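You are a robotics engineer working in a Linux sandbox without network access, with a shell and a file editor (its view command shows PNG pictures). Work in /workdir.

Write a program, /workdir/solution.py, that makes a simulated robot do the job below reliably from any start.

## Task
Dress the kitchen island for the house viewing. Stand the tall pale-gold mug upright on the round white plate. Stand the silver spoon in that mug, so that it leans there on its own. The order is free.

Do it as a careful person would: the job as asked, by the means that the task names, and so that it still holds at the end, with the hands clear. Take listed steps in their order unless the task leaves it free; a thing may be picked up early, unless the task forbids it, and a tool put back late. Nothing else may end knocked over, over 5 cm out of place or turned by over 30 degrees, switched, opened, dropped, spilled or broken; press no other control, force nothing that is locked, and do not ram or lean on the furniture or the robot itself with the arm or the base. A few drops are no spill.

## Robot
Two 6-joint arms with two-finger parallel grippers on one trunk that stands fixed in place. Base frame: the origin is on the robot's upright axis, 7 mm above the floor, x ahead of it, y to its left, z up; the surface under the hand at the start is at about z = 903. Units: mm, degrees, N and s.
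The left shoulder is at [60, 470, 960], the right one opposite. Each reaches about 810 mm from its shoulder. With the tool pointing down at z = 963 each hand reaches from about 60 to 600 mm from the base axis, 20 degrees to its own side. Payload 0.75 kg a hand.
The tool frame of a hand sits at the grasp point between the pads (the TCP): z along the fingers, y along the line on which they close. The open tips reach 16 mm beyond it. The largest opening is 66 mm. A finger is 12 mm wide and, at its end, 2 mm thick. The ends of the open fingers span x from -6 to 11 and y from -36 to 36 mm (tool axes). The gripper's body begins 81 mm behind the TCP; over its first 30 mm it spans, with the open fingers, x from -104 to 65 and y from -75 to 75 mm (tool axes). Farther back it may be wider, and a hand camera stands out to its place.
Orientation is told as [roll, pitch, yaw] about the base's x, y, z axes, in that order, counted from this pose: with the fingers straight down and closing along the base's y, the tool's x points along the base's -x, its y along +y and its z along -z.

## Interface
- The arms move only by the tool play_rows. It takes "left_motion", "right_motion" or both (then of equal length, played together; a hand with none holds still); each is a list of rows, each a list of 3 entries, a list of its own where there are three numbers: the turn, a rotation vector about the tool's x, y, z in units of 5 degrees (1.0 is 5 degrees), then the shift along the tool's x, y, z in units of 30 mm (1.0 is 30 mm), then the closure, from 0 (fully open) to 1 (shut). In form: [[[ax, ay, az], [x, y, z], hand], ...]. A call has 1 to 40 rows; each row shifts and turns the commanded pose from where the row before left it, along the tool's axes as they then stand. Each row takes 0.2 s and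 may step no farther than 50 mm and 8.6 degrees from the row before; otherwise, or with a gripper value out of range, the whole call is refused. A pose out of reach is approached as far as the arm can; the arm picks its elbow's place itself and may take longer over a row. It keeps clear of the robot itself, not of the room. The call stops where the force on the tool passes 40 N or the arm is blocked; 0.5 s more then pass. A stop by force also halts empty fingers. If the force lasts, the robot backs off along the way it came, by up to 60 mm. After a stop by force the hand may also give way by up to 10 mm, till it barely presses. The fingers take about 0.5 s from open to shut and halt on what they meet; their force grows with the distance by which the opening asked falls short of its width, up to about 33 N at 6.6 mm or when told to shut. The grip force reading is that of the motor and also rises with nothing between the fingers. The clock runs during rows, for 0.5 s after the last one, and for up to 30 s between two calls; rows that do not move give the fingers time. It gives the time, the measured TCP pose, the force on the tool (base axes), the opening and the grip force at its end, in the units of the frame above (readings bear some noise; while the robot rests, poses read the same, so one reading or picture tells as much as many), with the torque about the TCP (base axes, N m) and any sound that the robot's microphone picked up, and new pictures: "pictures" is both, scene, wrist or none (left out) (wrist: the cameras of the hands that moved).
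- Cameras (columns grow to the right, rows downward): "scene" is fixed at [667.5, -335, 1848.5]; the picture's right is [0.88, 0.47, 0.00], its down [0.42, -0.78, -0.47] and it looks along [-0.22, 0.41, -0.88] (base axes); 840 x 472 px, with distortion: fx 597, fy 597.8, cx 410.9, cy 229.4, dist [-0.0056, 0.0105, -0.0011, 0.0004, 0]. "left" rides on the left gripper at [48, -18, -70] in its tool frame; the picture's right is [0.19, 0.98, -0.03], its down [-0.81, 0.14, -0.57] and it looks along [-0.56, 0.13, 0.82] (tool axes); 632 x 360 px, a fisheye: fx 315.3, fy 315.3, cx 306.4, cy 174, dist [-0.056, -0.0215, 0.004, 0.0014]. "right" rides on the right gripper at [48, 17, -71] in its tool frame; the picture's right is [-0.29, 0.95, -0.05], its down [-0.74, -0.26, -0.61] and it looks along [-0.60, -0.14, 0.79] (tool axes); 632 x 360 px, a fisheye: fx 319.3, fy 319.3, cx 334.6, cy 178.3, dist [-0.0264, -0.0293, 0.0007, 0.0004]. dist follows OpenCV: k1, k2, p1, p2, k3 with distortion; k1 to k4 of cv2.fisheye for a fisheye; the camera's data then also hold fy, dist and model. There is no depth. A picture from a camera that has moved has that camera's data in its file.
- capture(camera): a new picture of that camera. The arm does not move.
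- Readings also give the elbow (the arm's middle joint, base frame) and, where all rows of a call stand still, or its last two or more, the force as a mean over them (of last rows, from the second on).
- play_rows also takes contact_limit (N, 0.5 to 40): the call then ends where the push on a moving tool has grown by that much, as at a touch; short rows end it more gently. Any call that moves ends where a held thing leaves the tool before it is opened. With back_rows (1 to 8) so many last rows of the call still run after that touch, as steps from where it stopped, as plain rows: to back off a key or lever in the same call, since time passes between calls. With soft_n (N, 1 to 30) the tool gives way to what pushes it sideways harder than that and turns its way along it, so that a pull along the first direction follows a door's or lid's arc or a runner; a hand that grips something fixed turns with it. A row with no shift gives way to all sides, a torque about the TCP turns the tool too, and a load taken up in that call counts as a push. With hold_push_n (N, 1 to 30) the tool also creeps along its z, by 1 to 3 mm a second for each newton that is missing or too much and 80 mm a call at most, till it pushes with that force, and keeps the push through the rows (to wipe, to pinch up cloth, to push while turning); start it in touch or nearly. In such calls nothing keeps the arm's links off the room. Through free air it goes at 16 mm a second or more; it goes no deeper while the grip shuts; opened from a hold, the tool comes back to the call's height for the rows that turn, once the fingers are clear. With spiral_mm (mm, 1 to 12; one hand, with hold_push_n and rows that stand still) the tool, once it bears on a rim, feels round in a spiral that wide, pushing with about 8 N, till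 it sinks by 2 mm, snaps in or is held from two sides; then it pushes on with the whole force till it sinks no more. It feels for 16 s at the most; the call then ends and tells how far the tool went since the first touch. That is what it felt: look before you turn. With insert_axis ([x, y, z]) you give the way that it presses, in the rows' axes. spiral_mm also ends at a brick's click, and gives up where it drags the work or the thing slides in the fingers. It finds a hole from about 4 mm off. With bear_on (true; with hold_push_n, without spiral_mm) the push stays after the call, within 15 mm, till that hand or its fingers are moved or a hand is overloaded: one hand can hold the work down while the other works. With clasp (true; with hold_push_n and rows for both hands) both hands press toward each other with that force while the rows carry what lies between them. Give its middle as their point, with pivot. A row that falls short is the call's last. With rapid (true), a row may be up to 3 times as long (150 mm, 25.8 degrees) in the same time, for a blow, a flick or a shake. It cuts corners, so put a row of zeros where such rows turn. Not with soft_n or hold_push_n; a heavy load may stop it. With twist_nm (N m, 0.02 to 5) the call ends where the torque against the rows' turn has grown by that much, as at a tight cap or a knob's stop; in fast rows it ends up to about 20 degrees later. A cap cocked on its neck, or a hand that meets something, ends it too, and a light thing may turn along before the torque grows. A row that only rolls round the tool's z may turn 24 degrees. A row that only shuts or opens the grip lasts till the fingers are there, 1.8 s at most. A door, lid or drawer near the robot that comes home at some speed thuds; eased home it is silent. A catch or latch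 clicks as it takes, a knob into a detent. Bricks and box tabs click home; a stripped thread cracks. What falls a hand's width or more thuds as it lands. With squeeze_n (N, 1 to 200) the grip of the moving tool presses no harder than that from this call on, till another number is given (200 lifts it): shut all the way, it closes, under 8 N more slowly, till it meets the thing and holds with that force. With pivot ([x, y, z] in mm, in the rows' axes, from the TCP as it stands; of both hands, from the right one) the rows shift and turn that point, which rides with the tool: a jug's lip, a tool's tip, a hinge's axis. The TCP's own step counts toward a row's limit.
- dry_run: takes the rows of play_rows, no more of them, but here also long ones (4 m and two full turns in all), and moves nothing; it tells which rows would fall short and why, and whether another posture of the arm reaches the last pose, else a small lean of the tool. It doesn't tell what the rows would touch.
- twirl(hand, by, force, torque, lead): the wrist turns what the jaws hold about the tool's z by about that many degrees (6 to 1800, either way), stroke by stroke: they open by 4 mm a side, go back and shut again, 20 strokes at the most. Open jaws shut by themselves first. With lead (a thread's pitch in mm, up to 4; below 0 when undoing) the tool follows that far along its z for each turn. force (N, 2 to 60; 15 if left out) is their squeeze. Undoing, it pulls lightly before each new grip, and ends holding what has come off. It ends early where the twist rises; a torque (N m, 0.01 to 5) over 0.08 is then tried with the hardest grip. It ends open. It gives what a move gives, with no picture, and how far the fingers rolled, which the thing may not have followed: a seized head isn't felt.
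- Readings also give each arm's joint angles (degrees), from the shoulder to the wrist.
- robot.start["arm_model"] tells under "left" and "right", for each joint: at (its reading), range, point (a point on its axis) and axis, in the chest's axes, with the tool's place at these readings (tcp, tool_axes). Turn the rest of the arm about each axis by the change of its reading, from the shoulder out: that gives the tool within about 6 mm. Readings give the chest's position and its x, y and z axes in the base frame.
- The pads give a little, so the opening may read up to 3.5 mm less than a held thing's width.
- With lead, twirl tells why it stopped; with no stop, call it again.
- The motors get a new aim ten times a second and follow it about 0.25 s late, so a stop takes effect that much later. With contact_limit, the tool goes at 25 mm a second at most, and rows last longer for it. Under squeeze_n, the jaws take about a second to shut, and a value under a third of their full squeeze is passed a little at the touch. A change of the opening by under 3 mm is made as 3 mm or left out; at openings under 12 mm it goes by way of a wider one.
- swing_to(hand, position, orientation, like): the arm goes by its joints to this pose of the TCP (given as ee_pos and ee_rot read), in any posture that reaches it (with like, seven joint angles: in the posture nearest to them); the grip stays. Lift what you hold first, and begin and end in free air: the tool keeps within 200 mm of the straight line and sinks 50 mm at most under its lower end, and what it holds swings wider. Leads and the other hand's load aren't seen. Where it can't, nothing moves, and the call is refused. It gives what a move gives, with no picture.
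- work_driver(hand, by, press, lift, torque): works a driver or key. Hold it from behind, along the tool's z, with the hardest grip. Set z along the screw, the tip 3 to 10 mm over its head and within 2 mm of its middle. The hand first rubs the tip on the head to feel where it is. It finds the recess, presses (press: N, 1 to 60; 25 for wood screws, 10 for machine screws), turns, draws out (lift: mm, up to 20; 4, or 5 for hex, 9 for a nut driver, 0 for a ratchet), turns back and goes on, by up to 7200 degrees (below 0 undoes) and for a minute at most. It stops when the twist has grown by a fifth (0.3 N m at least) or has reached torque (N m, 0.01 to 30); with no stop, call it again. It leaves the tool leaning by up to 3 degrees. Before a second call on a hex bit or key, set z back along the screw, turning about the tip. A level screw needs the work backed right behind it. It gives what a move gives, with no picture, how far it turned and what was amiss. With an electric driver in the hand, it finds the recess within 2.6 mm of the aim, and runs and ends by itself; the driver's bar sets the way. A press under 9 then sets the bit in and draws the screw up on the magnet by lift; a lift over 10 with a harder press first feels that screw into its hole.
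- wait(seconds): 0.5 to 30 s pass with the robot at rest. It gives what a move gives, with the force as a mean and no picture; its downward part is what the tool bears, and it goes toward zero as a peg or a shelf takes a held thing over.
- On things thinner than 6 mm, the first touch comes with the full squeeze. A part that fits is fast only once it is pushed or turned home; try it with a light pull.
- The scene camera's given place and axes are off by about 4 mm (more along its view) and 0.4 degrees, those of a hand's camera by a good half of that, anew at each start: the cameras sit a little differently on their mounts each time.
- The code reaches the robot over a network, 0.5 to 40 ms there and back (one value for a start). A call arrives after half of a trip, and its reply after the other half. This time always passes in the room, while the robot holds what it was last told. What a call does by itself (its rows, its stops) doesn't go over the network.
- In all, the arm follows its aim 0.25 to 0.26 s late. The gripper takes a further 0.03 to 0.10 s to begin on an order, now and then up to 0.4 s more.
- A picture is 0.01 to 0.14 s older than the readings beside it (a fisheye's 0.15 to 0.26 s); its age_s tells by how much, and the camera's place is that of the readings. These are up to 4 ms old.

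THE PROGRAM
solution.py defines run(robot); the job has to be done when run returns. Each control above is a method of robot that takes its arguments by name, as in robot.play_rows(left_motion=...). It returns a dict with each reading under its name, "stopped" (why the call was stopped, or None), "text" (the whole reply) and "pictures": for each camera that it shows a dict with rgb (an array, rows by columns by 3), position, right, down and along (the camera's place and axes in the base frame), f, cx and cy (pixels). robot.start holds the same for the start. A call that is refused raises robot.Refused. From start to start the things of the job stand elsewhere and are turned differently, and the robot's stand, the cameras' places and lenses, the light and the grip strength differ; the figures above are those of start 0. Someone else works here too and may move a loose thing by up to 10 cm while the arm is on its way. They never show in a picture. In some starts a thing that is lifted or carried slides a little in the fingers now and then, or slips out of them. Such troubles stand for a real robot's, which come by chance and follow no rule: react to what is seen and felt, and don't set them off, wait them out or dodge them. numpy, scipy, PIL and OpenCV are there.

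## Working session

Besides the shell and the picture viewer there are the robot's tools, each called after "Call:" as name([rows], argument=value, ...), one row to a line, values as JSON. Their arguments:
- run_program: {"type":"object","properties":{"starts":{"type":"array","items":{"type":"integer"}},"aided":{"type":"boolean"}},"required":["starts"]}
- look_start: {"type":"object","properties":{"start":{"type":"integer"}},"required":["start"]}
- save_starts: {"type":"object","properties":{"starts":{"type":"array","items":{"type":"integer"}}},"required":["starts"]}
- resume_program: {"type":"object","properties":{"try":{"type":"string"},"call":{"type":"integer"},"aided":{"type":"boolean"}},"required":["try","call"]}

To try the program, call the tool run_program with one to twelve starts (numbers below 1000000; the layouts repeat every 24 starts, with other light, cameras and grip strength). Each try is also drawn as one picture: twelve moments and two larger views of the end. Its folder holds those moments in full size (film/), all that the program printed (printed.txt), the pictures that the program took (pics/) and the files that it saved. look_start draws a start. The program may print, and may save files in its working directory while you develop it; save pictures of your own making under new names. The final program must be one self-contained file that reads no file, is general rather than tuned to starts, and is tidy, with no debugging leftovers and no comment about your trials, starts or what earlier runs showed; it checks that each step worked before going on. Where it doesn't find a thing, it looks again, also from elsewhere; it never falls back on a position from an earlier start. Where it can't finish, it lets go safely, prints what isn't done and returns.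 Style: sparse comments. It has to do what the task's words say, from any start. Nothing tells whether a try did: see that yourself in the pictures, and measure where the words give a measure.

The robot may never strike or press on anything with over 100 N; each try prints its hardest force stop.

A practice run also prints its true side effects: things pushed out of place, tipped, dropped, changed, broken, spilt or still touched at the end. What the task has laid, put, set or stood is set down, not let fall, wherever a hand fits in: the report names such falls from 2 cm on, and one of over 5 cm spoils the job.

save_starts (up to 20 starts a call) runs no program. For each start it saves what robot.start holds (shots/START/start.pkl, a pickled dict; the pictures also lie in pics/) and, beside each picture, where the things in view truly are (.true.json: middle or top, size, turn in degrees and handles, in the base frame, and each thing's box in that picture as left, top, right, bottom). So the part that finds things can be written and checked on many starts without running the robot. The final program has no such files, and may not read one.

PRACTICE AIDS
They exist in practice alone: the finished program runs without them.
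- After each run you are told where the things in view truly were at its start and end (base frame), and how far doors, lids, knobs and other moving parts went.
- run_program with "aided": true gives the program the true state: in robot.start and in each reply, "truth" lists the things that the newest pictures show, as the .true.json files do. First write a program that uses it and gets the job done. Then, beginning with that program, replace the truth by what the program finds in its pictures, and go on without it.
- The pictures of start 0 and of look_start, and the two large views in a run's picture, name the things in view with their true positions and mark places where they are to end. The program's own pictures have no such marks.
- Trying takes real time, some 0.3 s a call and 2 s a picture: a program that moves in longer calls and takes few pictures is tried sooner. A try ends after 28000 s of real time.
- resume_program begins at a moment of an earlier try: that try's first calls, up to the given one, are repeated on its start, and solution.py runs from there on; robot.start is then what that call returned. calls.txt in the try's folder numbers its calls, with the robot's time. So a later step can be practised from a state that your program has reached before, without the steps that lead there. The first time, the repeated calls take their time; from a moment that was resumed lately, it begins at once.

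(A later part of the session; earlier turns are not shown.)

View /workdir/dev/ends_065.png

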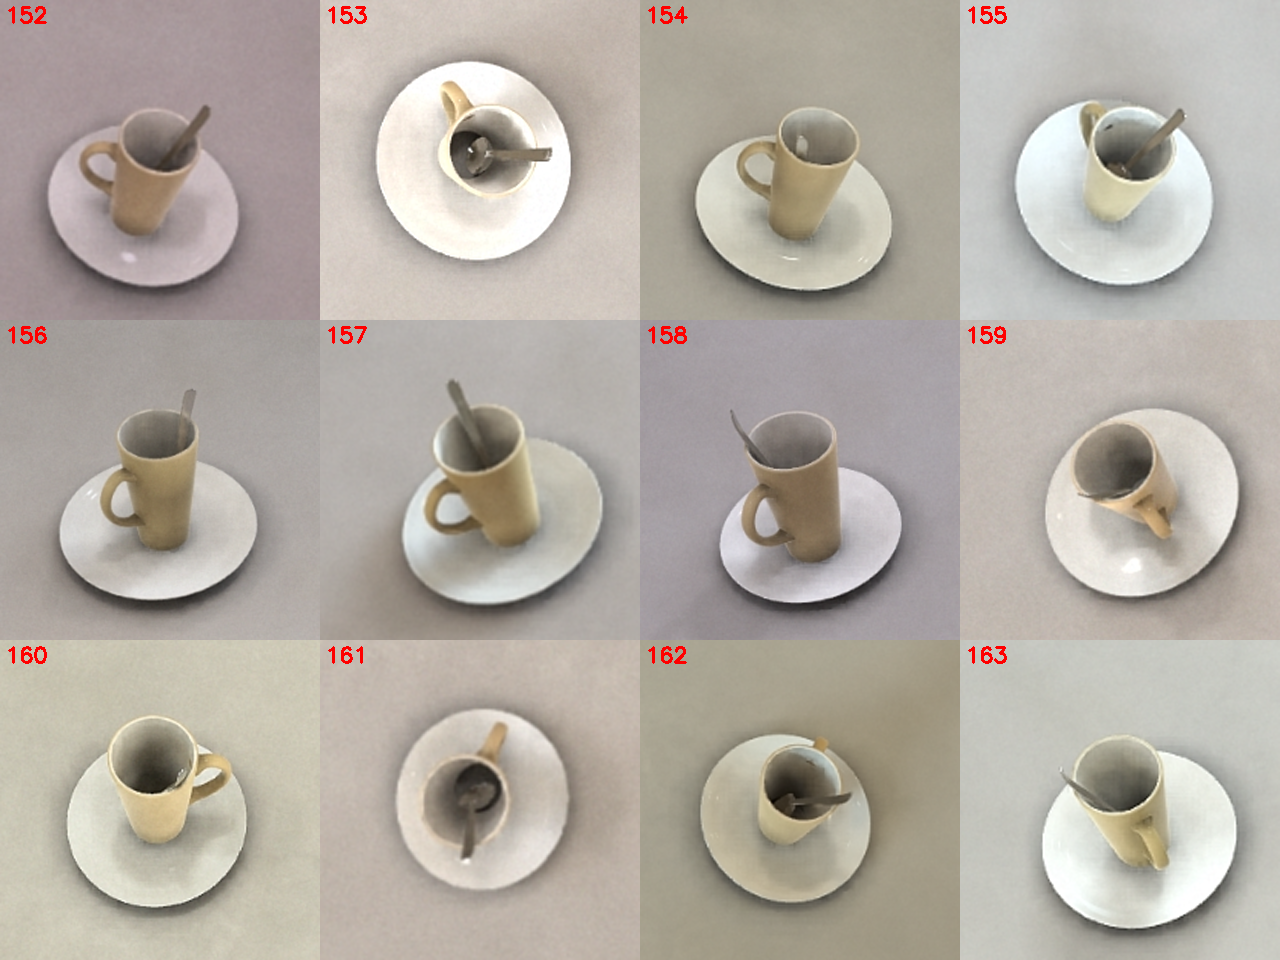

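Call:
run_program(starts=[164,165,166,167,168,169,170,171,172,173,174,175])

```text
start 164: the program ran to its end; ended at 584 s after 190 calls; force stops 0; side effects: none; picture: runs/066_start164/film.png
truly, at the start (base frame, mm): latte mug middle [495.0, 87.0, 993.0], turned 91.0 degrees; side plate top [679.0, -88.0, 924.0], turned -14.0 degrees; spoon middle [502.0, -300.0, 927.0], turned 91.0 degrees; gold mug top [496.0, 70.0, 925.0], turned 91.0 degrees; side plate middle [679.0, -88.0, 928.0], turned -14.0 degrees
truly, at the end (base frame, mm): latte mug middle [661.0, -79.0, 1000.0], turned 149.0 degrees; side plate top [679.0, -88.0, 924.0], turned -14.0 degrees; spoon middle [690.0, -77.0, 1023.0], turned -144.0 degrees; gold mug top [675.0, -88.0, 931.0], turned 149.0 degrees
Done.

start 165: the program ran to its end; ended at 424 s after 140 calls; force stops 0; side effects: none; picture: runs/066_start165/film.png
truly, at the start (base frame, mm): latte mug middle [480.0, 66.0, 978.0], turned 92.0 degrees; side plate top [662.0, -141.0, 910.0], turned -171.0 degrees; spoon middle [494.0, -320.0, 913.0], turned 92.0 degrees; side plate middle [662.0, -141.0, 914.0], turned -171.0 degrees
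truly, at the end (base frame, mm): latte mug middle [656.0, -131.0, 984.0], turned 103.0 degrees; side plate top [662.0, -141.0, 910.0], turned -171.0 degrees; spoon middle [675.0, -142.0, 1006.0], turned -179.0 degrees; gold mug top [660.0, -147.0, 917.0], turned 103.0 degrees
Done.

start 166: the program ran to its end; ended at 408 s after 115 calls; force stops 0; side effects: none; picture: runs/066_start166/film.png
truly, at the start (base frame, mm): latte mug middle [525.0, 250.0, 978.0], turned 94.0 degrees; side plate top [534.0, 78.0, 911.0], turned 3.0 degrees; spoon middle [555.0, -135.0, 914.0], turned 94.0 degrees; side plate middle [534.0, 78.0, 915.0], turned 3.0 degrees; middle island unit drawer middle [548.0, 60.0, 782.0], slid to 0.0 (shut 0.0, open 475.0)
truly, at the end (base frame, mm): latte mug middle [530.0, 95.0, 985.0], turned 84.0 degrees; spoon middle [534.0, 100.0, 1009.0], turned -106.0 degrees
truly, parts that move: middle island unit drawer slides from 0 (shut) to 475 (open) mm: 0 at the start, 0 to 0 on the way, 0 at the end; near island unit drawer slides from 0 (shut) to 475 (open) mm: 0 at the start, 0 to 0 on the way, 0 at the end
Setback: the mug is not where it was
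Done.

start 167: the program ran to its end; ended at 330 s after 98 calls; force stops 0; side effects: none; picture: runs/066_start167/film.png
truly, at the start (base frame, mm): latte mug middle [539.0, 168.0, 979.0], turned 96.0 degrees; side plate top [578.0, -5.0, 912.0], turned 6.0 degrees; spoon middle [583.0, -216.0, 915.0], turned 96.0 degrees; side plate middle [578.0, -5.0, 915.0], turned 6.0 degrees; near island unit drawer middle [506.0, 530.0, 783.0], slid to 0.0 (shut 0.0, open 475.0); middle island unit drawer middle [568.0, -22.0, 783.0], slid to 0.0 (shut 0.0, open 475.0)
truly, at the end (base frame, mm): latte mug middle [577.0, 8.0, 985.0], turned 81.0 degrees; side plate top [578.0, -5.0, 912.0], turned 6.0 degrees; spoon middle [564.0, -26.0, 1010.0], turned 40.0 degrees; gold mug top [574.0, -8.0, 919.0], turned 81.0 degrees
truly, parts that move: near island unit drawer slides from 0 (shut) to 475 (open) mm: 0 at the start, 0 to 0 on the way, 0 at the end; middle island unit drawer slides from 0 (shut) to 475 (open) mm: 0 at the start, 0 to 0 on the way, 0 at the end
Done.

start 168: the program ran to its end; ended at 620 s after 164 calls; force stops 0; side effects: none; picture: runs/066_start168/film.png
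truly, at the start (base frame, mm): latte mug middle [504.0, 277.0, 981.0], turned 91.0 degrees; side plate top [704.0, 94.0, 909.0], turned -82.0 degrees; spoon middle [507.0, -110.0, 912.0], turned 91.0 degrees; middle island unit drawer middle [513.0, 85.0, 780.0], slid to 0.0 (shut 0.0, open 475.0)
truly, at the end (base frame, mm): latte mug middle [699.0, 112.0, 988.0], turned 87.0 degrees; side plate top [704.0, 94.0, 909.0], turned -82.0 degrees; spoon middle [709.0, 104.0, 1010.0], turned -111.0 degrees; gold mug top [698.0, 94.0, 916.0], turned 87.0 degrees
truly, parts that move: middle island unit drawer slides from 0 (shut) to 475 (open) mm: 0 at the start, 0 to 0 on the way, 0 at the end; near island unit drawer slides from 0 (shut) to 475 (open) mm: 0 at the start, 0 to 0 on the way, 0 at the end
Setback: the mug is not where it was
Done.

start 169: the program ran to its end; ended at 531 s after 161 calls; force stops 0; side effects: none; picture: runs/066_start169/film.png
truly, at the start (base frame, mm): latte mug middle [509.0, 205.0, 975.0], turned 92.0 degrees; side plate top [678.0, 77.0, 911.0], turned -95.0 degrees; spoon middle [521.0, -181.0, 913.0], turned 92.0 degrees; gold mug top [509.0, 189.0, 911.0], turned 92.0 degrees
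truly, at the end (base frame, mm): latte mug middle [670.0, 98.0, 981.0], turned 84.0 degrees; side plate top [678.0, 77.0, 911.0], turned -95.0 degrees; spoon middle [690.0, 84.0, 1004.0], turned -156.0 degrees; gold mug top [669.0, 82.0, 917.0], turned 84.0 degrees
truly, parts that move: middle island unit drawer slides from 0 (shut) to 475 (open) mm: 0 at the start, 0 to 0 on the way, 0 at the end; far island unit drawer slides from 0 (shut) to 475 (open) mm: 0 at the start, 0 to 0 on the way, 0 at the end
Setback: stopped in row 7 (right hand): the held thing left the tool; the commanded pose is now the measured one
Done.

start 170: the program ran to its end; ended at 421 s after 133 calls; force stops 0; side effects: none; picture: runs/066_start170/film.png
truly, at the start (base frame, mm): latte mug middle [550.0, -1.0, 980.0], turned 90.0 degrees; side plate top [709.0, -213.0, 914.0], turned 72.0 degrees; spoon middle [552.0, -387.0, 916.0], turned 90.0 degrees; middle island unit drawer middle [559.0, -192.0, 785.0], slid to 0.0 (shut 0.0, open 475.0)
truly, at the end (base frame, mm): latte mug middle [698.0, -202.0, 987.0], turned 101.0 degrees; side plate top [709.0, -213.0, 914.0], turned 72.0 degrees; spoon middle [719.0, -202.0, 1011.0], turned -127.0 degrees; gold mug top [701.0, -218.0, 921.0], turned 101.0 degrees
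truly, parts that move: middle island unit drawer slides from 0 (shut) to 475 (open) mm: 0 at the start, 0 to 0 on the way, 0 at the end
Done.

start 171: the program ran to its end; ended at 261 s after 90 calls; force stops 0; side effects: none; picture: runs/066_start171/film.png
truly, at the start (base frame, mm): latte mug middle [469.0, 123.0, 987.0], turned 89.0 degrees; side plate top [543.0, -58.0, 916.0], turned 179.0 degrees; spoon middle [464.0, -265.0, 919.0], turned 89.0 degrees; gold mug top [469.0, 105.0, 917.0], turned 89.0 degrees; side plate middle [543.0, -58.0, 920.0], turned 179.0 degrees
truly, at the end (base frame, mm): latte mug middle [547.0, -39.0, 993.0], turned 66.0 degrees; side plate top [543.0, -58.0, 916.0], turned 179.0 degrees; spoon middle [559.0, -50.0, 1017.0], turned -163.0 degrees; gold mug top [540.0, -55.0, 923.0], turned 66.0 degrees
Done.

start 172: the program ran to its end; ended at 782 s after 224 calls; force stops 0; side effects: none; picture: runs/066_start172/film.png
truly, at the start (base frame, mm): latte mug middle [495.0, 271.0, 989.0], turned 97.0 degrees; side plate top [706.0, 101.0, 922.0], turned -54.0 degrees; spoon middle [539.0, -113.0, 924.0], turned 97.0 degrees
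truly, at the end (base frame, mm): latte mug middle [703.0, 121.0, 995.0], turned 76.0 degrees; side plate top [706.0, 101.0, 922.0], turned -54.0 degrees; spoon middle [681.0, 104.0, 1018.0], turned -44.0 degrees; gold mug top [700.0, 105.0, 929.0], turned 76.0 degrees
truly, parts that move: middle island unit drawer slides from 0 (shut) to 475 (open) mm: 0 at the start, 0 to 0 on the way, 0 at the end
Setback: the mug is not where it was
Not done: the spoon is not seen in the mug

start 173: the program ran to its end; ended at 680 s after 201 calls; force stops 0; side effects: none; picture: runs/066_start173/film.png
truly, at the start (base frame, mm): latte mug middle [554.0, 163.0, 985.0], turned 85.0 degrees; side plate top [697.0, -96.0, 921.0], turned 162.0 degrees; spoon middle [522.0, -222.0, 923.0], turned 85.0 degrees; gold mug top [553.0, 147.0, 921.0], turned 85.0 degrees; middle island unit drawer middle [546.0, -28.0, 792.0], slid to 0.0 (shut 0.0, open 475.0)
truly, at the end (base frame, mm): latte mug middle [686.0, -84.0, 991.0], turned 110.0 degrees; side plate top [697.0, -96.0, 921.0], turned 162.0 degrees; spoon middle [712.0, -97.0, 1014.0], turned -167.0 degrees; gold mug top [692.0, -99.0, 927.0], turned 110.0 degrees
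truly, parts that move: middle island unit drawer slides from 0 (shut) to 475 (open) mm: 0 at the start, 0 to 0 on the way, 0 at the end; far island unit drawer slides from 0 (shut) to 475 (open) mm: 0 at the start, 0 to 0 on the way, 0 at the end
Setback: the mug is not where it was
Setback: stopped in row 8 (right hand): the held thing left the tool; the commanded pose is now the measured one
Done.

start 174: the program ran to its end; ended at 432 s after 133 calls; force stops 0; side effects: none; picture: runs/066_start174/film.png
truly, at the start (base frame, mm): latte mug middle [500.0, 260.0, 981.0], turned 91.0 degrees; side plate top [651.0, 78.0, 915.0], turned 179.0 degrees; spoon middle [510.0, -126.0, 918.0], turned 91.0 degrees; middle island unit drawer middle [513.0, 69.0, 786.0], slid to 0.0 (shut 0.0, open 475.0); side plate middle [651.0, 78.0, 918.0], turned 179.0 degrees
truly, at the end (base frame, mm): latte mug middle [653.0, 94.0, 987.0], turned 90.0 degrees; side plate top [651.0, 78.0, 915.0], turned 179.0 degrees; spoon middle [633.0, 62.0, 1010.0], turned 52.0 degrees; gold mug top [652.0, 77.0, 922.0], turned 90.0 degrees
truly, parts that move: middle island unit drawer slides from 0 (shut) to 475 (open) mm: 0 at the start, 0 to 0 on the way, 0 at the end; near island unit drawer slides from 0 (shut) to 475 (open) mm: 0 at the start, 0 to 0 on the way, 0 at the end; far island unit drawer slides from 0 (shut) to 475 (open) mm: 0 at the start, 0 to 0 on the way, 0 at the end
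Done.

start 175: the program ran to its end; ended at 393 s after 111 calls; force stops 0; side effects: none; picture: runs/066_start175/film.png
truly, at the start (base frame, mm): latte mug middle [490.0, 200.0, 986.0], turned 93.0 degrees; side plate top [660.0, 70.0, 914.0], turned 95.0 degrees; spoon middle [513.0, -187.0, 916.0], turned 93.0 degrees; side plate middle [660.0, 70.0, 918.0], turned 95.0 degrees
truly, at the end (base frame, mm): latte mug middle [663.0, 90.0, 993.0], turned 89.0 degrees; side plate top [660.0, 70.0, 914.0], turned 95.0 degrees; spoon middle [673.0, 92.0, 1019.0], turned -125.0 degrees; gold mug top [663.0, 72.0, 921.0], turned 89.0 degrees
Setback: the mug is not where it was
Done.
```

```bash
cd /workdir && sed -n 620,1150p solution.py
```

```text
            draws[:, thing + YAW] = np.linspace(-180, 180, shapes, endpoint=False)
        found = []
        for x in self.x + draws:
            _, uv, normal = view.trace(x, thing, handle)
            if len(uv) >= 15:
                field = sample(view.field, np.float32(uv) + np.float32(shifts[:, None]))
                score = field.reshape(len(shifts), -1) @ np.float32(doubled(normal).ravel()) / len(uv) - penalty
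                found.append((score.max(), x + gain @ shifts[score.argmax()]))
        found.sort(key=lambda item: -item[0])
        return best_of(self.refined(view, thing, x, handle) for _, x in found[:6])

    def sighted(self, views, thing):
        """Total score and belief from matching the pictures one after the other, in the better order."""
        results = []
        for order in permutations(views):
            total, belief = 0.0, self
            for view in order:
                match = belief.matched(view, thing)
                if match.score > SURE[thing]:
                    total, belief = total + match.score - 0.3, match
            results.append((total, belief))
        return best(results)

    def discovered(self, view, thing):
        """The best belief from a search of the whole picture, wherever the thing was before."""
        tries = []
        for place in view.candidates(self.x, thing):
            guess = self.copy().reset(thing, [*place, 0], [7, 7, 1 if thing == PLATE else 200])
            guess.reset(thing + LIFT, [0, 0, 0], [0.5, 1, 4] if thing == SPOON else [0.1] * 3)
            if thing != PLATE and off_plate(self.x, place) < PLATE_RADIUS + 20:
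                tilt = 1 if off_plate(self.x, place) < 25 else 4
                guess.loosen(thing + LIFT, [tilt] * 3).x[thing + LIFT] = PLATE_FLOOR
            tries.append(guess.matched(view, thing, False, 180 if thing == SPOON else 10))
            if thing == SPOON:
                tries[-1].score -= 0.5 * view.clutter(tries[-1].x)
            if self.x[thing] > UNSEEN + 1:
                tries[-1].score -= max(np.linalg.norm(place - place_of(self.x, thing)) - 300, 0) / 1500
        return best_of(tries).with_handle(view) if thing == MUG else best_of(tries)

    def with_mug_fallen(self, view):
        """The best belief in which the mug lies on its side, with the handle on the island."""
        tries, scale = [self.copy()], self.x[MUG + SIZE] / 100
        for place, direction in view.yellow_bars(self.x):
            middle = np.append(place, self.x[TABLE] + scale * mug_radius(MUG_HEIGHT / 2))
            for turn, roll in product((0, 180), (63, -63)):
                R = rot_z(direction + turn) @ rot_y(84.7) @ rot_z(roll)
                frame = middle + scale * R @ (GRIP[MUG] - MUG_HEIGHT / 2 * UP), R
                tries.append(self.put(MUG, frame, 3, 12, 3).loosen(MUG, [15, 15]).matched(view, MUG))
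        return max(tries, key=lambda belief: belief.evidence)

    def with_spoon_in_mug(self, view):
        """The best belief in which the spoon leans on the mug's rim."""
        rim = to_world(self.x, MUG, MUG_HEIGHT * UP)
        radius = (MUG_RIM - 7) * self.x[MUG + SIZE] / 100
        view, tries = view.without_rims(self.x), []
        for yaw, twist in product(range(0, 360, 10), range(0, 360, 60)):
            R = rot_z(yaw) @ rot_y(70) @ rot([twist, 0, 0]) @ rot_y(6)
            guess = self.put(SPOON, (rim - radius * heading(yaw) + R @ [21, 0, 3.5], R), 3, 0.1, 4)
            tries.append(guess.refined(view, SPOON, guess.x))
        return best_of(tries)

    def handle_votes(self, view):
        """For each of HANDLE_YAWS, how much the picture speaks for the mug's handle being there."""
        votes = []
        for yaw in HANDLE_YAWS:
            x = self.x.copy()
            x[MUG + YAW] = yaw
            body = len(view.trace(x, MUG, False)[0])
            _, uv, normal = view.trace(x, MUG)
            fit = view.nearest_edges(uv, normal, 1.5 if view.pivot is None else 2.5)[1]
            votes.append((fit - 0.35 * sample(view.free, uv))[body:].sum())
        return np.array(votes)

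    def with_handle(self, view, other_votes=0):
        """Turn the mug's handle to where the pictures show it, else to where it would be hidden."""
        own = self.handle_votes(view)
        votes = own + other_votes
        odds = np.exp(1.5 * (votes - votes.max()))
        yaw = bearing(odds @ heading(HANDLE_YAWS))
        spread = np.sqrt(np.average(wrap(HANDLE_YAWS - yaw) ** 2, weights=odds))
        result = self.copy().reset(MUG + YAW, [yaw], [spread + 5])
        if own[votes.argmax()] > 4:
            result = result.refined(view, MUG, result.x)
        result.score = self.score
        return result


def best_of(beliefs):
    return max(beliefs, key=lambda belief: belief.score)




# ------------------------------------------------------------------ motion

JOINT_LOW = np.array([-130, -90, 37, -150, 12, -166])
JOINT_HIGH = np.array([130, 66, 168, 150, 121, 166])
JOINT_ENDS = [-170, -100, 30, -173, 0, -173], [170, 69, 175, 173, 125, 173]
STRETCHED = 75


def leeway(hand, poses):
    """Degrees by which the joints stay off their limits and off a straight elbow or wrist."""
    q = np.array([inverse(hand, *pose) for pose in poses])
    margins = np.minimum(q - JOINT_LOW, JOINT_HIGH - q)
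    margins[:, 2] = np.minimum(margins[:, 2], 0.45 * margins[:, 2])
    straight = q[:, 4] < 28
    margins[straight, 3:] = np.maximum(margins[straight, 3:], margins[straight, 3:] / 10)
    return margins.min()


def eased(steps):
    s = np.linspace(0, 1, int(1.5 * steps) + 2)[1:]
    return s * s * (3 - 2 * s)


def line(start, goal, step=12.0):
    return [between(start, goal, s) for s in eased(apart(start, goal) / step)]


def joint_line(hand, a, b, pace=1.0):
    return [forward(hand, a + s * (b - a)) for s in eased(np.max(abs(b - a) / [5, 5, 6, 10, 8, 10]) / pace)]


def stations(a, b):
    return np.linspace(a, b, int(np.max(abs(b - a) / [9, 12, 20, 30, 20, 30])) + 2)[1:]


def gentle_step(q):
    """Degrees a row for each joint: the straighter the arm, the sooner a jerk reads as a push."""
    haste = 1 + (max(q[2] - 56, 0) / 9) ** 2
    return np.array([8, 0.5 * haste, 0.35 * haste, 12, 12, 12])


def swept(hand, poses):
    return np.vstack([hull for pose in poses for hull in arm_hulls(hand, *pose, FULL_OPENING)])


def off_mug(x, points, headroom=70, handle=32):
    """Least gap between the points and the mug, with headroom for a spoon in it."""
    local = to_local(x, MUG, points)
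    beside = np.hypot(local[:, 0] - np.clip(local[:, 0], 0, handle), local[:, 1]) - 48
    return np.max([beside, local[:, 2] - MUG_HEIGHT - headroom, -local[:, 2]], axis=0).min()


def room(x, hand, poses):
    """Least gap between the arm and the mug or the flat things on the island."""
    points = swept(hand, poses)
    return min(off_mug(x, points), np.maximum(points[:, 2] - x[TABLE] - PLATE_HEIGHT, 230 - points[:, 0]).min())


class Arm:
    """One arm, steered in believed true poses, with the give of its joints made up for."""

    def __init__(self, job, hand):
        self.job, self.hand = job, hand
        self.order, self.opening, self.trail = self.reading, FULL_OPENING, []
        self.learnt = self.unladen = np.zeros((2, 6))
        self.astray = False
        self.home = np.array([270.0, 690.0 * SIDE[hand], 1150.0]), aim(25 * SIDE[hand], 80)
        self.mount = mount_offset(job.picture(hand), *self.reading, self.width)

    @property
    def reading(self):
        turn = Rotation.from_euler("xyz", self.job.reply[self.hand + "_ee_rot"], degrees=True)
        return np.array(self.job.reply[self.hand + "_ee_pos"], float), turn.as_matrix() @ TOOL_DOWN

    @property
    def pose(self):
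        return corrected(self.job.x, self.hand, *self.reading)

    @property
    def width(self):
        return self.job.reply[self.hand + "_width"]

    @property
    def parked(self):
        return apart(self.reading, self.home) < 60

    def joints(self, pose):
        return inverse(self.hand, *corrected(-self.job.x, self.hand, *pose))

    def poses(self, joints):
        return [corrected(self.job.x, self.hand, *forward(self.hand, q)) for q in joints]

    def lags(self, q):
        """Reading minus order of each joint, while its angle grows and while it shrinks."""
        out = np.sin(np.radians([q[1] + CRANK, q[1] + q[2]])) @ [UPPER_ARM, FOREARM] / 500 - 1
        return self.learnt + [[-0.2, -0.1 + 1.6 * out, -0.6 - 0.9 * out, 0, 0, 0],
                              [0.2, 2.5 + 3.5 * out, 0.4 - 1.7 * out, 0, 0, 0]]

    def call(self, control, **arguments):
        try:
            reply = self.job.reply = getattr(self.job.robot, control)(**arguments)
        except self.job.robot.Refused as refusal:
            raise Setback(str(refusal)) from refusal
        if reply["stopped"] or "out of reach" in reply["text"]:
            q = inverse(self.hand, *self.reading)
            self.order, self.astray = forward(self.hand, q - np.clip(self.lags(q)[0], 0, 2)), not reply["stopped"]
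            reason = reply["stopped"] or f"a pose is out of the {self.hand} hand's reach"
            raise (Strain if "force" in reason and q[2] < STRETCHED else Setback)(reason)

    def play(self, orders, rest=1):
        rows, closure = [], 1 - self.opening / FULL_OPENING
        for p, R in orders:
            shift, turn = p - self.order[0], rotvec(self.order[1].T @ R)
            parts = int(max(np.linalg.norm(shift) / 48, np.linalg.norm(turn) / 8.4)) + 1
            for i in range(parts):
                axes = self.order[1] @ rot(turn * i / parts)
                rows.append([(turn / parts / 5).tolist(), (shift @ axes / parts / 30).tolist(), closure])
            self.order = p, R
        rows += [[[0, 0, 0], [0, 0, 0], closure]] * rest
        for first in range(0, len(rows), 40):
            self.call("play_rows", **{self.hand + "_motion": rows[first:first + 40]})

    def steer(self, poses, learn):
        q, distance = inverse(self.hand, *self.reading), apart(self.pose, poses[-1])
        orders = [inverse(self.hand, *self.order)]
        lag = wrap(q - orders[0])
        for pose in poses:
            goal = np.clip(self.joints(pose), *JOINT_ENDS)
            bounds, drive = self.lags(goal), wrap(goal - q)
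            if self.opening == 0 and goal[2] < STRETCHED:
                # With the elbow pulling up too, its friction offsets the shoulder's in the force reading.
                drive[2] += 0.5 * min(drive[1], 0)
            lag, q = np.clip(lag - 12 * drive, *bounds), goal
            step = wrap(np.clip(q - lag, *JOINT_ENDS) - orders[-1])
            parts = int(np.max(abs(step) / gentle_step(q))) + 1
            orders.extend(orders[-1] + np.linspace(0, step, parts + 1)[1:])
        self.play([forward(self.hand, order) for order in orders[1:]])
        if learn:
            miss = np.clip(wrap(inverse(self.hand, *self.reading) - q), -1.5, 1.5)
            self.learnt = np.clip(self.learnt + np.where(lag == bounds, 1.0, min(distance / 60, 0.5)) * miss, -3, 4)

    def way_here(self):
        """The poses by which the hand has come since its fingers last moved."""
        trail = self.poses(self.trail)
        return trail[:np.argmin([apart(self.pose, pose) for pose in trail]) + 1]

    def follow(self, poses, learn=True):
        self.job.belief.drift(self.hand, apart(self.pose, poses[-1]))
        if self.opening == 0:
            self.trail = [self.joints(pose) for pose in self.way_here() + poses]
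        for _ in range(2):
            with suppress(Strain):
                return self.steer(poses, learn)
            poses = poses[np.argmin([apart(self.pose, pose) for pose in poses]):]
            poses = line(self.pose, poses[0], 6) + poses[1:]
        self.steer(poses, learn)

    def move(self, goal, step=12.0, within=2.0):
        for _ in range(4):
            self.follow(line(self.pose, goal, step))
            if np.linalg.norm(self.pose[0] - goal[0]) < within:
                return
        if np.linalg.norm(self.pose[0] - goal[0]) > 2 * within + 3:
            raise Setback(f"the {self.hand} hand does not get to its place")

    def arc(self, goal):
        """Stations on the way that the joints take to the goal."""
        return self.poses(stations(self.joints(self.pose), self.joints(goal)))

    def travel(self, goal):
        """Go by the joints through free air, lifting the whole arm as far as the things require."""
        self.job.belief.forget(self.hand)
        start, end = self.joints(self.pose), self.joints(goal)
        routes = []
        for lifts in np.ndindex(3, 3):
            stops = [start, *(q - np.eye(6)[1] * np.clip(q[1] + q[2] / 2 - 7, 0, 15 * n)
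                              for q, n in zip((start, end), lifts)), end]
            route = [pose for a, b in zip(stops, stops[1:]) for pose in joint_line(self.hand, a, b)]
            gaps = [min(room(self.job.x, self.hand, [pose]), 90) for pose in route[::2]]
            routes.append((min(gaps) + 0.3 * np.mean(gaps) - 2 * sum(lifts), route))
        self.opening = FULL_OPENING
        self.follow(best(routes)[1])

    def park(self):
        if not self.parked:
            with suppress(Setback):
                self.travel(self.home)
        if self.astray or not self.parked or self.job.reply[self.hand + "_joint angles"][5] < 0:
            turn = Rotation.from_matrix(self.home[1] @ TOOL_DOWN).as_euler("xyz", degrees=True)
            posture = np.insert(inverse(self.hand, *self.home), 2, 0)
            posture[::2] *= -SIDE[self.hand]
            self.call("swing_to", hand=self.hand, position=self.home[0].tolist(), orientation=turn.tolist(),
                      like=posture.tolist())
            self.order, self.astray = self.home, False

    def grip(self, opening):
        self.learnt = self.unladen = self.learnt if self.opening else self.unladen
        self.opening, self.trail = opening, [self.joints(self.pose)]
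        self.play([], rest=5)

    def touch_down(self, goal, beyond, firmness):
        """Sink to the goal, or at most that far beyond it, till something bears the hand; gives its height."""
        top = int(np.clip(self.pose[0][2] - goal[0][2], 6, 22))
        self.follow(line(self.pose, raised(goal, top), 6))
        forces, heights = [], [np.inf, np.inf]
        for level in range(top - 4, -beyond - 12, -4):
            self.follow(line(raised(goal, level + 4), raised(goal, level), 3), learn=False)
            forces.append(self.job.reply[self.hand + "_wrist_force"][2])
            heights.append(self.pose[0][2] - goal[0][2])
            support = heights[-1] - level + 0.6 * (forces[-1] - np.median(forces))
            doubt = 0.7 * max(heights[-1] - 0.4 * beyond, 0) + 3 * max(heights[-3] - heights[-1] - 3, 0)
            if support > firmness + min(doubt, 14) or heights[-1] < -beyond:
                break
        return heights[-1]

    def put_back(self):
        """Take what the hand still holds back along the way that it came, else set it down."""
        for _ in range(4):
            if self.opening > 0 or self.width < 0.5:
                return
            way = self.way_here()[::-1]
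            with suppress(Setback):
                return self.follow(line(self.pose, way[0], 8) + way)
        with suppress(Setback):
            self.touch_down(raised(self.pose, -22), 40, 6.5)

    def let_go(self, opening, way_out, dip=0.0):
        """Open the fingers, sink by dip so that nothing hangs on them, and back off as far as the arm can."""
        start = raised(self.pose, -dip)
        with suppress(Setback):
            self.grip(max(opening, self.opening))
            for share in (0, 0.2) if dip else ():
                self.move(shifted(start, share * way_out), 6, within=6)
        route = line(self.pose, shifted(start, way_out), 8)
        while len(route) > 1 and leeway(self.hand, route[-1:]) < min(leeway(self.hand, route[:1]), 0) - 18:
            route.pop()
        with suppress(Setback):
            self.follow(route)


# ---------------------------------------------------------------- planning
# A hold is the pose of a hand in a thing's grip frame. Plans are tuples that begin with their leeway.

MUG_PINCH, SPOON_PINCH = np.array([3.0, 0, 9]), np.array([3.0, 0, 10])
MUG_OPENING, SPOON_OPENING, CARRY_HEIGHT, WRIST_HEIGHT = 31.0, 28.0, 39.0, 62.0
SPOON_PITCH, SPOON_POINT = 112.0, np.array([33.5, 0, 15])
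SCANT, AMPLE = 3.0, 8.0


def pinch_pose(point, azimuth, pitch, pinch=SPOON_PINCH):
    R = aim(azimuth, pitch)
    return point - R @ pinch, R


def first_ample(plans):
    """The first plan with ample leeway, else the one with the most."""
    seen = []
    for plan in plans:
        if plan[0] >= AMPLE:
            return plan
        seen.append(plan)
    return best(seen)


def outward(hand, point):
    return bearing(point[:2] - shoulder(hand)[:2])


def hands_near(point):
    return sorted(HANDS, key=lambda hand: np.linalg.norm(point[:2] - shoulder(hand)[:2]))


def on_plate(x, within=34):
    return off_plate(x, place_of(x, MUG)) < within and not fallen(x)


def off_spoon(x, place):
    spine = to_world(x, SPOON, np.linspace(SPOON_END, SPOON_POINT, 11))
    return np.linalg.norm(spine[:, :2] - place, axis=1).min()


def hand_body(pose):
    return pose[0] + np.vstack(HAND_HULLS) @ pose[1].T


def headway(x, pose):
    """Height of the hand's body over the island and the plate."""
    points = hand_body(pose)
    over_plate = np.linalg.norm(points[:, :2] - place_of(x, PLATE), axis=1) < PLATE_RADIUS + 20
    return (points[:, 2] - PLATE_HEIGHT * over_plate).min() - x[TABLE]


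def with_mug(x, place, yaw):
    x = x.copy()
    lift = PLATE_FLOOR if off_plate(x, place) < 40 else 0
    x[[MUG, MUG + 1, MUG + YAW, MUG + LIFT, MUG + DIP, MUG + ROLL]] = *place, yaw, lift, 0, 0
    return x


def on_rim(hold):
    return hold[0][2] > 30


def slipped(hold, angle):
    return hold[0], hold[1] @ rot_y(angle)


def way_out(hold, back, aside=0.0):
    """The shift, in the mug's frame, that takes the fingers off its rim or out of its handle."""
    if on_rim(hold):
        return -back * hold[1][:, 2]
    return np.array([-aside, -back * np.sign(hold[1][1, 2]), 0])


def mug_pose(x, hold, back=0.0, aside=0.0):
    return compose(grip_frame(x, MUG), shifted(hold, way_out(hold, back, aside)))


def standing_pose(x, hold):
    """As mug_pose, but tilted about the mug's foot where a slip would bring the wrist down on the island."""
    (p, R), foot = mug_pose(x, hold), frame_of(x, MUG)[0]
    lever, lack = wrist(p, R) - foot, max(x[TABLE] + WRIST_HEIGHT - wrist(p, R)[2], 0)
    turn = rot(np.degrees(lack * np.cross(lever, UP) / (lever[:2] @ lever[:2] + 1)))
    return foot + turn @ (p - foot), turn @ R


def aloft(x, hold, pose):
    """The hand's pose, raised or lowered till the lowest point of the held mug is at carrying height."""
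    grip, R = compose(pose, inverted(hold))
    lowest = grip[2] + ((MUG_HULL - GRIP[MUG]) @ R[2]).min() * x[MUG + SIZE] / 100
    return raised(pose, x[TABLE] + CARRY_HEIGHT - lowest)


def hover_pose(x, hold):
    return aloft(x, hold, standing_pose(x, hold))


def mug_leeway(hand, x, hold, taking):
    """As leeway, for taking the mug or leaving it; under its weight the elbow needs more bend, most of all to lift."""
    hover = hover_pose(x, hold)
    bends = x[LIFTING_BEND] + [0, 7] if taking else [50, 65]
    ease = np.interp(inverse(hand, *hover)[2], [11, 38, *bends, 170], [-10, -1, SCANT, AMPLE, 45])
    return min(ease, leeway(hand, [mug_pose(x, hold), mug_pose(x, hold, 100 if taking else 60), hover]))


def rim_holds(x):
    """Holds on the upper half of the lying mug's rim, one finger inside, from its top down."""
    top = bearing(frame_of(x, MUG)[1][2])
    for pitch, angle, azimuth in product((40, 60), sorted(range(-105, 106, 15), key=abs), (90, -90)):
        wall = rot_z(top + angle) @ [mug_radius(139) - 2, 0, 139] - GRIP[MUG]
        yield compose((wall * x[MUG + SIZE] / 100, rot_z(top + angle) @ rot_y(5)),
                      pinch_pose(0, azimuth, pitch, MUG_PINCH))


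def mug_grasps(hand, x):
    """Leeway and hold of the ways to take the mug by its handle or, if it lies, by its rim."""
    if fallen(x):
        grasps = [(min(mug_leeway(hand, x, hold, True), headway(x, mug_pose(x, hold)) - 12), hold)
                  for hold in rim_holds(x)]
        return sorted(grasps, key=lambda grasp: -min(grasp[0], 1.5 * AMPLE))[:3]
    azimuth = -90 if to_local(x, MUG, shoulder(hand))[1] > 0 else 90
    holds = [pinch_pose(0, azimuth, pitch, MUG_PINCH) for pitch in (22, 13, 32, 40)]
    return [(mug_leeway(hand, x, hold, True), hold) for hold in holds]


def mug_grasp(hand, x):
    return best(mug_grasps(hand, x))


def easy_yaw(hand, x, hold, place):
    """The mug's yaw at a new place for which the hand need not turn much."""
    return outward(hand, place) + 90 - bearing(hold[1][:, 1]) if on_rim(hold) else x[MUG + YAW]


def wring(hold, pose):
    """Lever of the mug's weight about the line on which the fingers close."""
    middle = (MUG_HEIGHT / 2 * UP - GRIP[MUG] - hold[0]) @ hold[1]
    return abs(np.cross(middle, pose[1][2])[1])


def carry_leeway(hand, x, goal, hold):
    margin = mug_leeway(hand, goal, hold, False)
    if margin < 0:
        return margin
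    ends = inverse(hand, *hover_pose(x, hold)), inverse(hand, *hover_pose(goal, hold))
    route = [aloft(x, hold, forward(hand, q)) for q in stations(*ends)]
    if on_rim(hold):
        # A rim tends to slip into line with the fingers, which takes more reach.
        spare = mug_leeway(hand, goal, slipped(hold, 25 * fallen(x)), False)
        margin = min(margin, max(spare, 1 + spare / 10), *(10 - wring(hold, pose) / 18 for pose in route))
        return min(margin, leeway(hand, route), *(headway(x, pose) - 12 for pose in route))
    tilt = np.degrees(np.arccos(min(1, *(R[2] @ hold[1][2] for _, R in route))))
    return min(margin, leeway(hand, route), 28 + mug_tilt(x) - tilt)


def placing(hand, x, hold):
    """Leeway and outcome of setting the mug on the plate, turned as little as will do."""
    plate = place_of(x, PLATE)
    goals = (with_mug(x, plate - short * heading(outward(hand, plate))[:2], easy_yaw(hand, x, hold, plate) + turn)
             for short in (2, 10) for turn in sorted(range(-120, 121, 8), key=abs))
    return first_ample((carry_leeway(hand, x, goal, hold), goal) for goal in goals)


def mug_plan(x):
    """Leeway, hand, hold and outcome of taking the mug straight to the plate."""
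    def plan(hand, margin, hold):
        hopeful = margin > -4 and off_plate(x, shoulder(hand)[:2]) < UPPER_ARM + FOREARM + HAND - 10
        then, goal = placing(hand, x, hold) if hopeful else (-99, x)
        return min(margin, then), hand, hold, goal

    return first_ample(plan(hand, *grasp) for hand in hands_near(place_of(x, PLATE)) for grasp in mug_grasps(hand, x))


def spoon_frame(x):
    """Grip frame of the lying spoon, with part of its roll as far as the table allows."""
    roll = np.clip(0.6 * x[SPOON + ROLL], -11, 11) * (abs(x[SPOON + ROLL]) < 45)
    return to_world(x, SPOON, GRIP[SPOON]), rot_z(x[SPOON + YAW]) @ rot([roll, 0, 0])


def spoon_grasp(hand, x):
    """Leeway, skew and pitch of a hand that takes the lying spoon by its handle."""
    def plan(skew, pitch):
        pose = compose(spoon_frame(x), pinch_pose(0, 180 + skew, pitch))
        margin = leeway(hand, [pose, raised(pose, 40)]) + 4
        return min(margin, off_mug(x, swept(hand, [pose]), 0) - 15) if margin > 0 else margin, skew, pitch

    return first_ample(plan(skew, SPOON_PITCH + change)
                       for skew in (0, -12, 12, -24, 24) for change in (0, -8, 6, -16))


def hanging_pose(x, hold, point, azimuth, tilt):
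    """The hand's pose with the spoon's point there, swung outward by tilt from plumb."""
    grip, axes = inverted(hold)
    chord = axes @ (SPOON_POINT - GRIP[SPOON]) * x[SPOON + SIZE] / 100
    R = aim(azimuth, np.degrees(np.arcsin(unit(chord)[2])) - tilt) @ rot_z(-bearing(chord))
    return point - R @ (grip + chord), R
```

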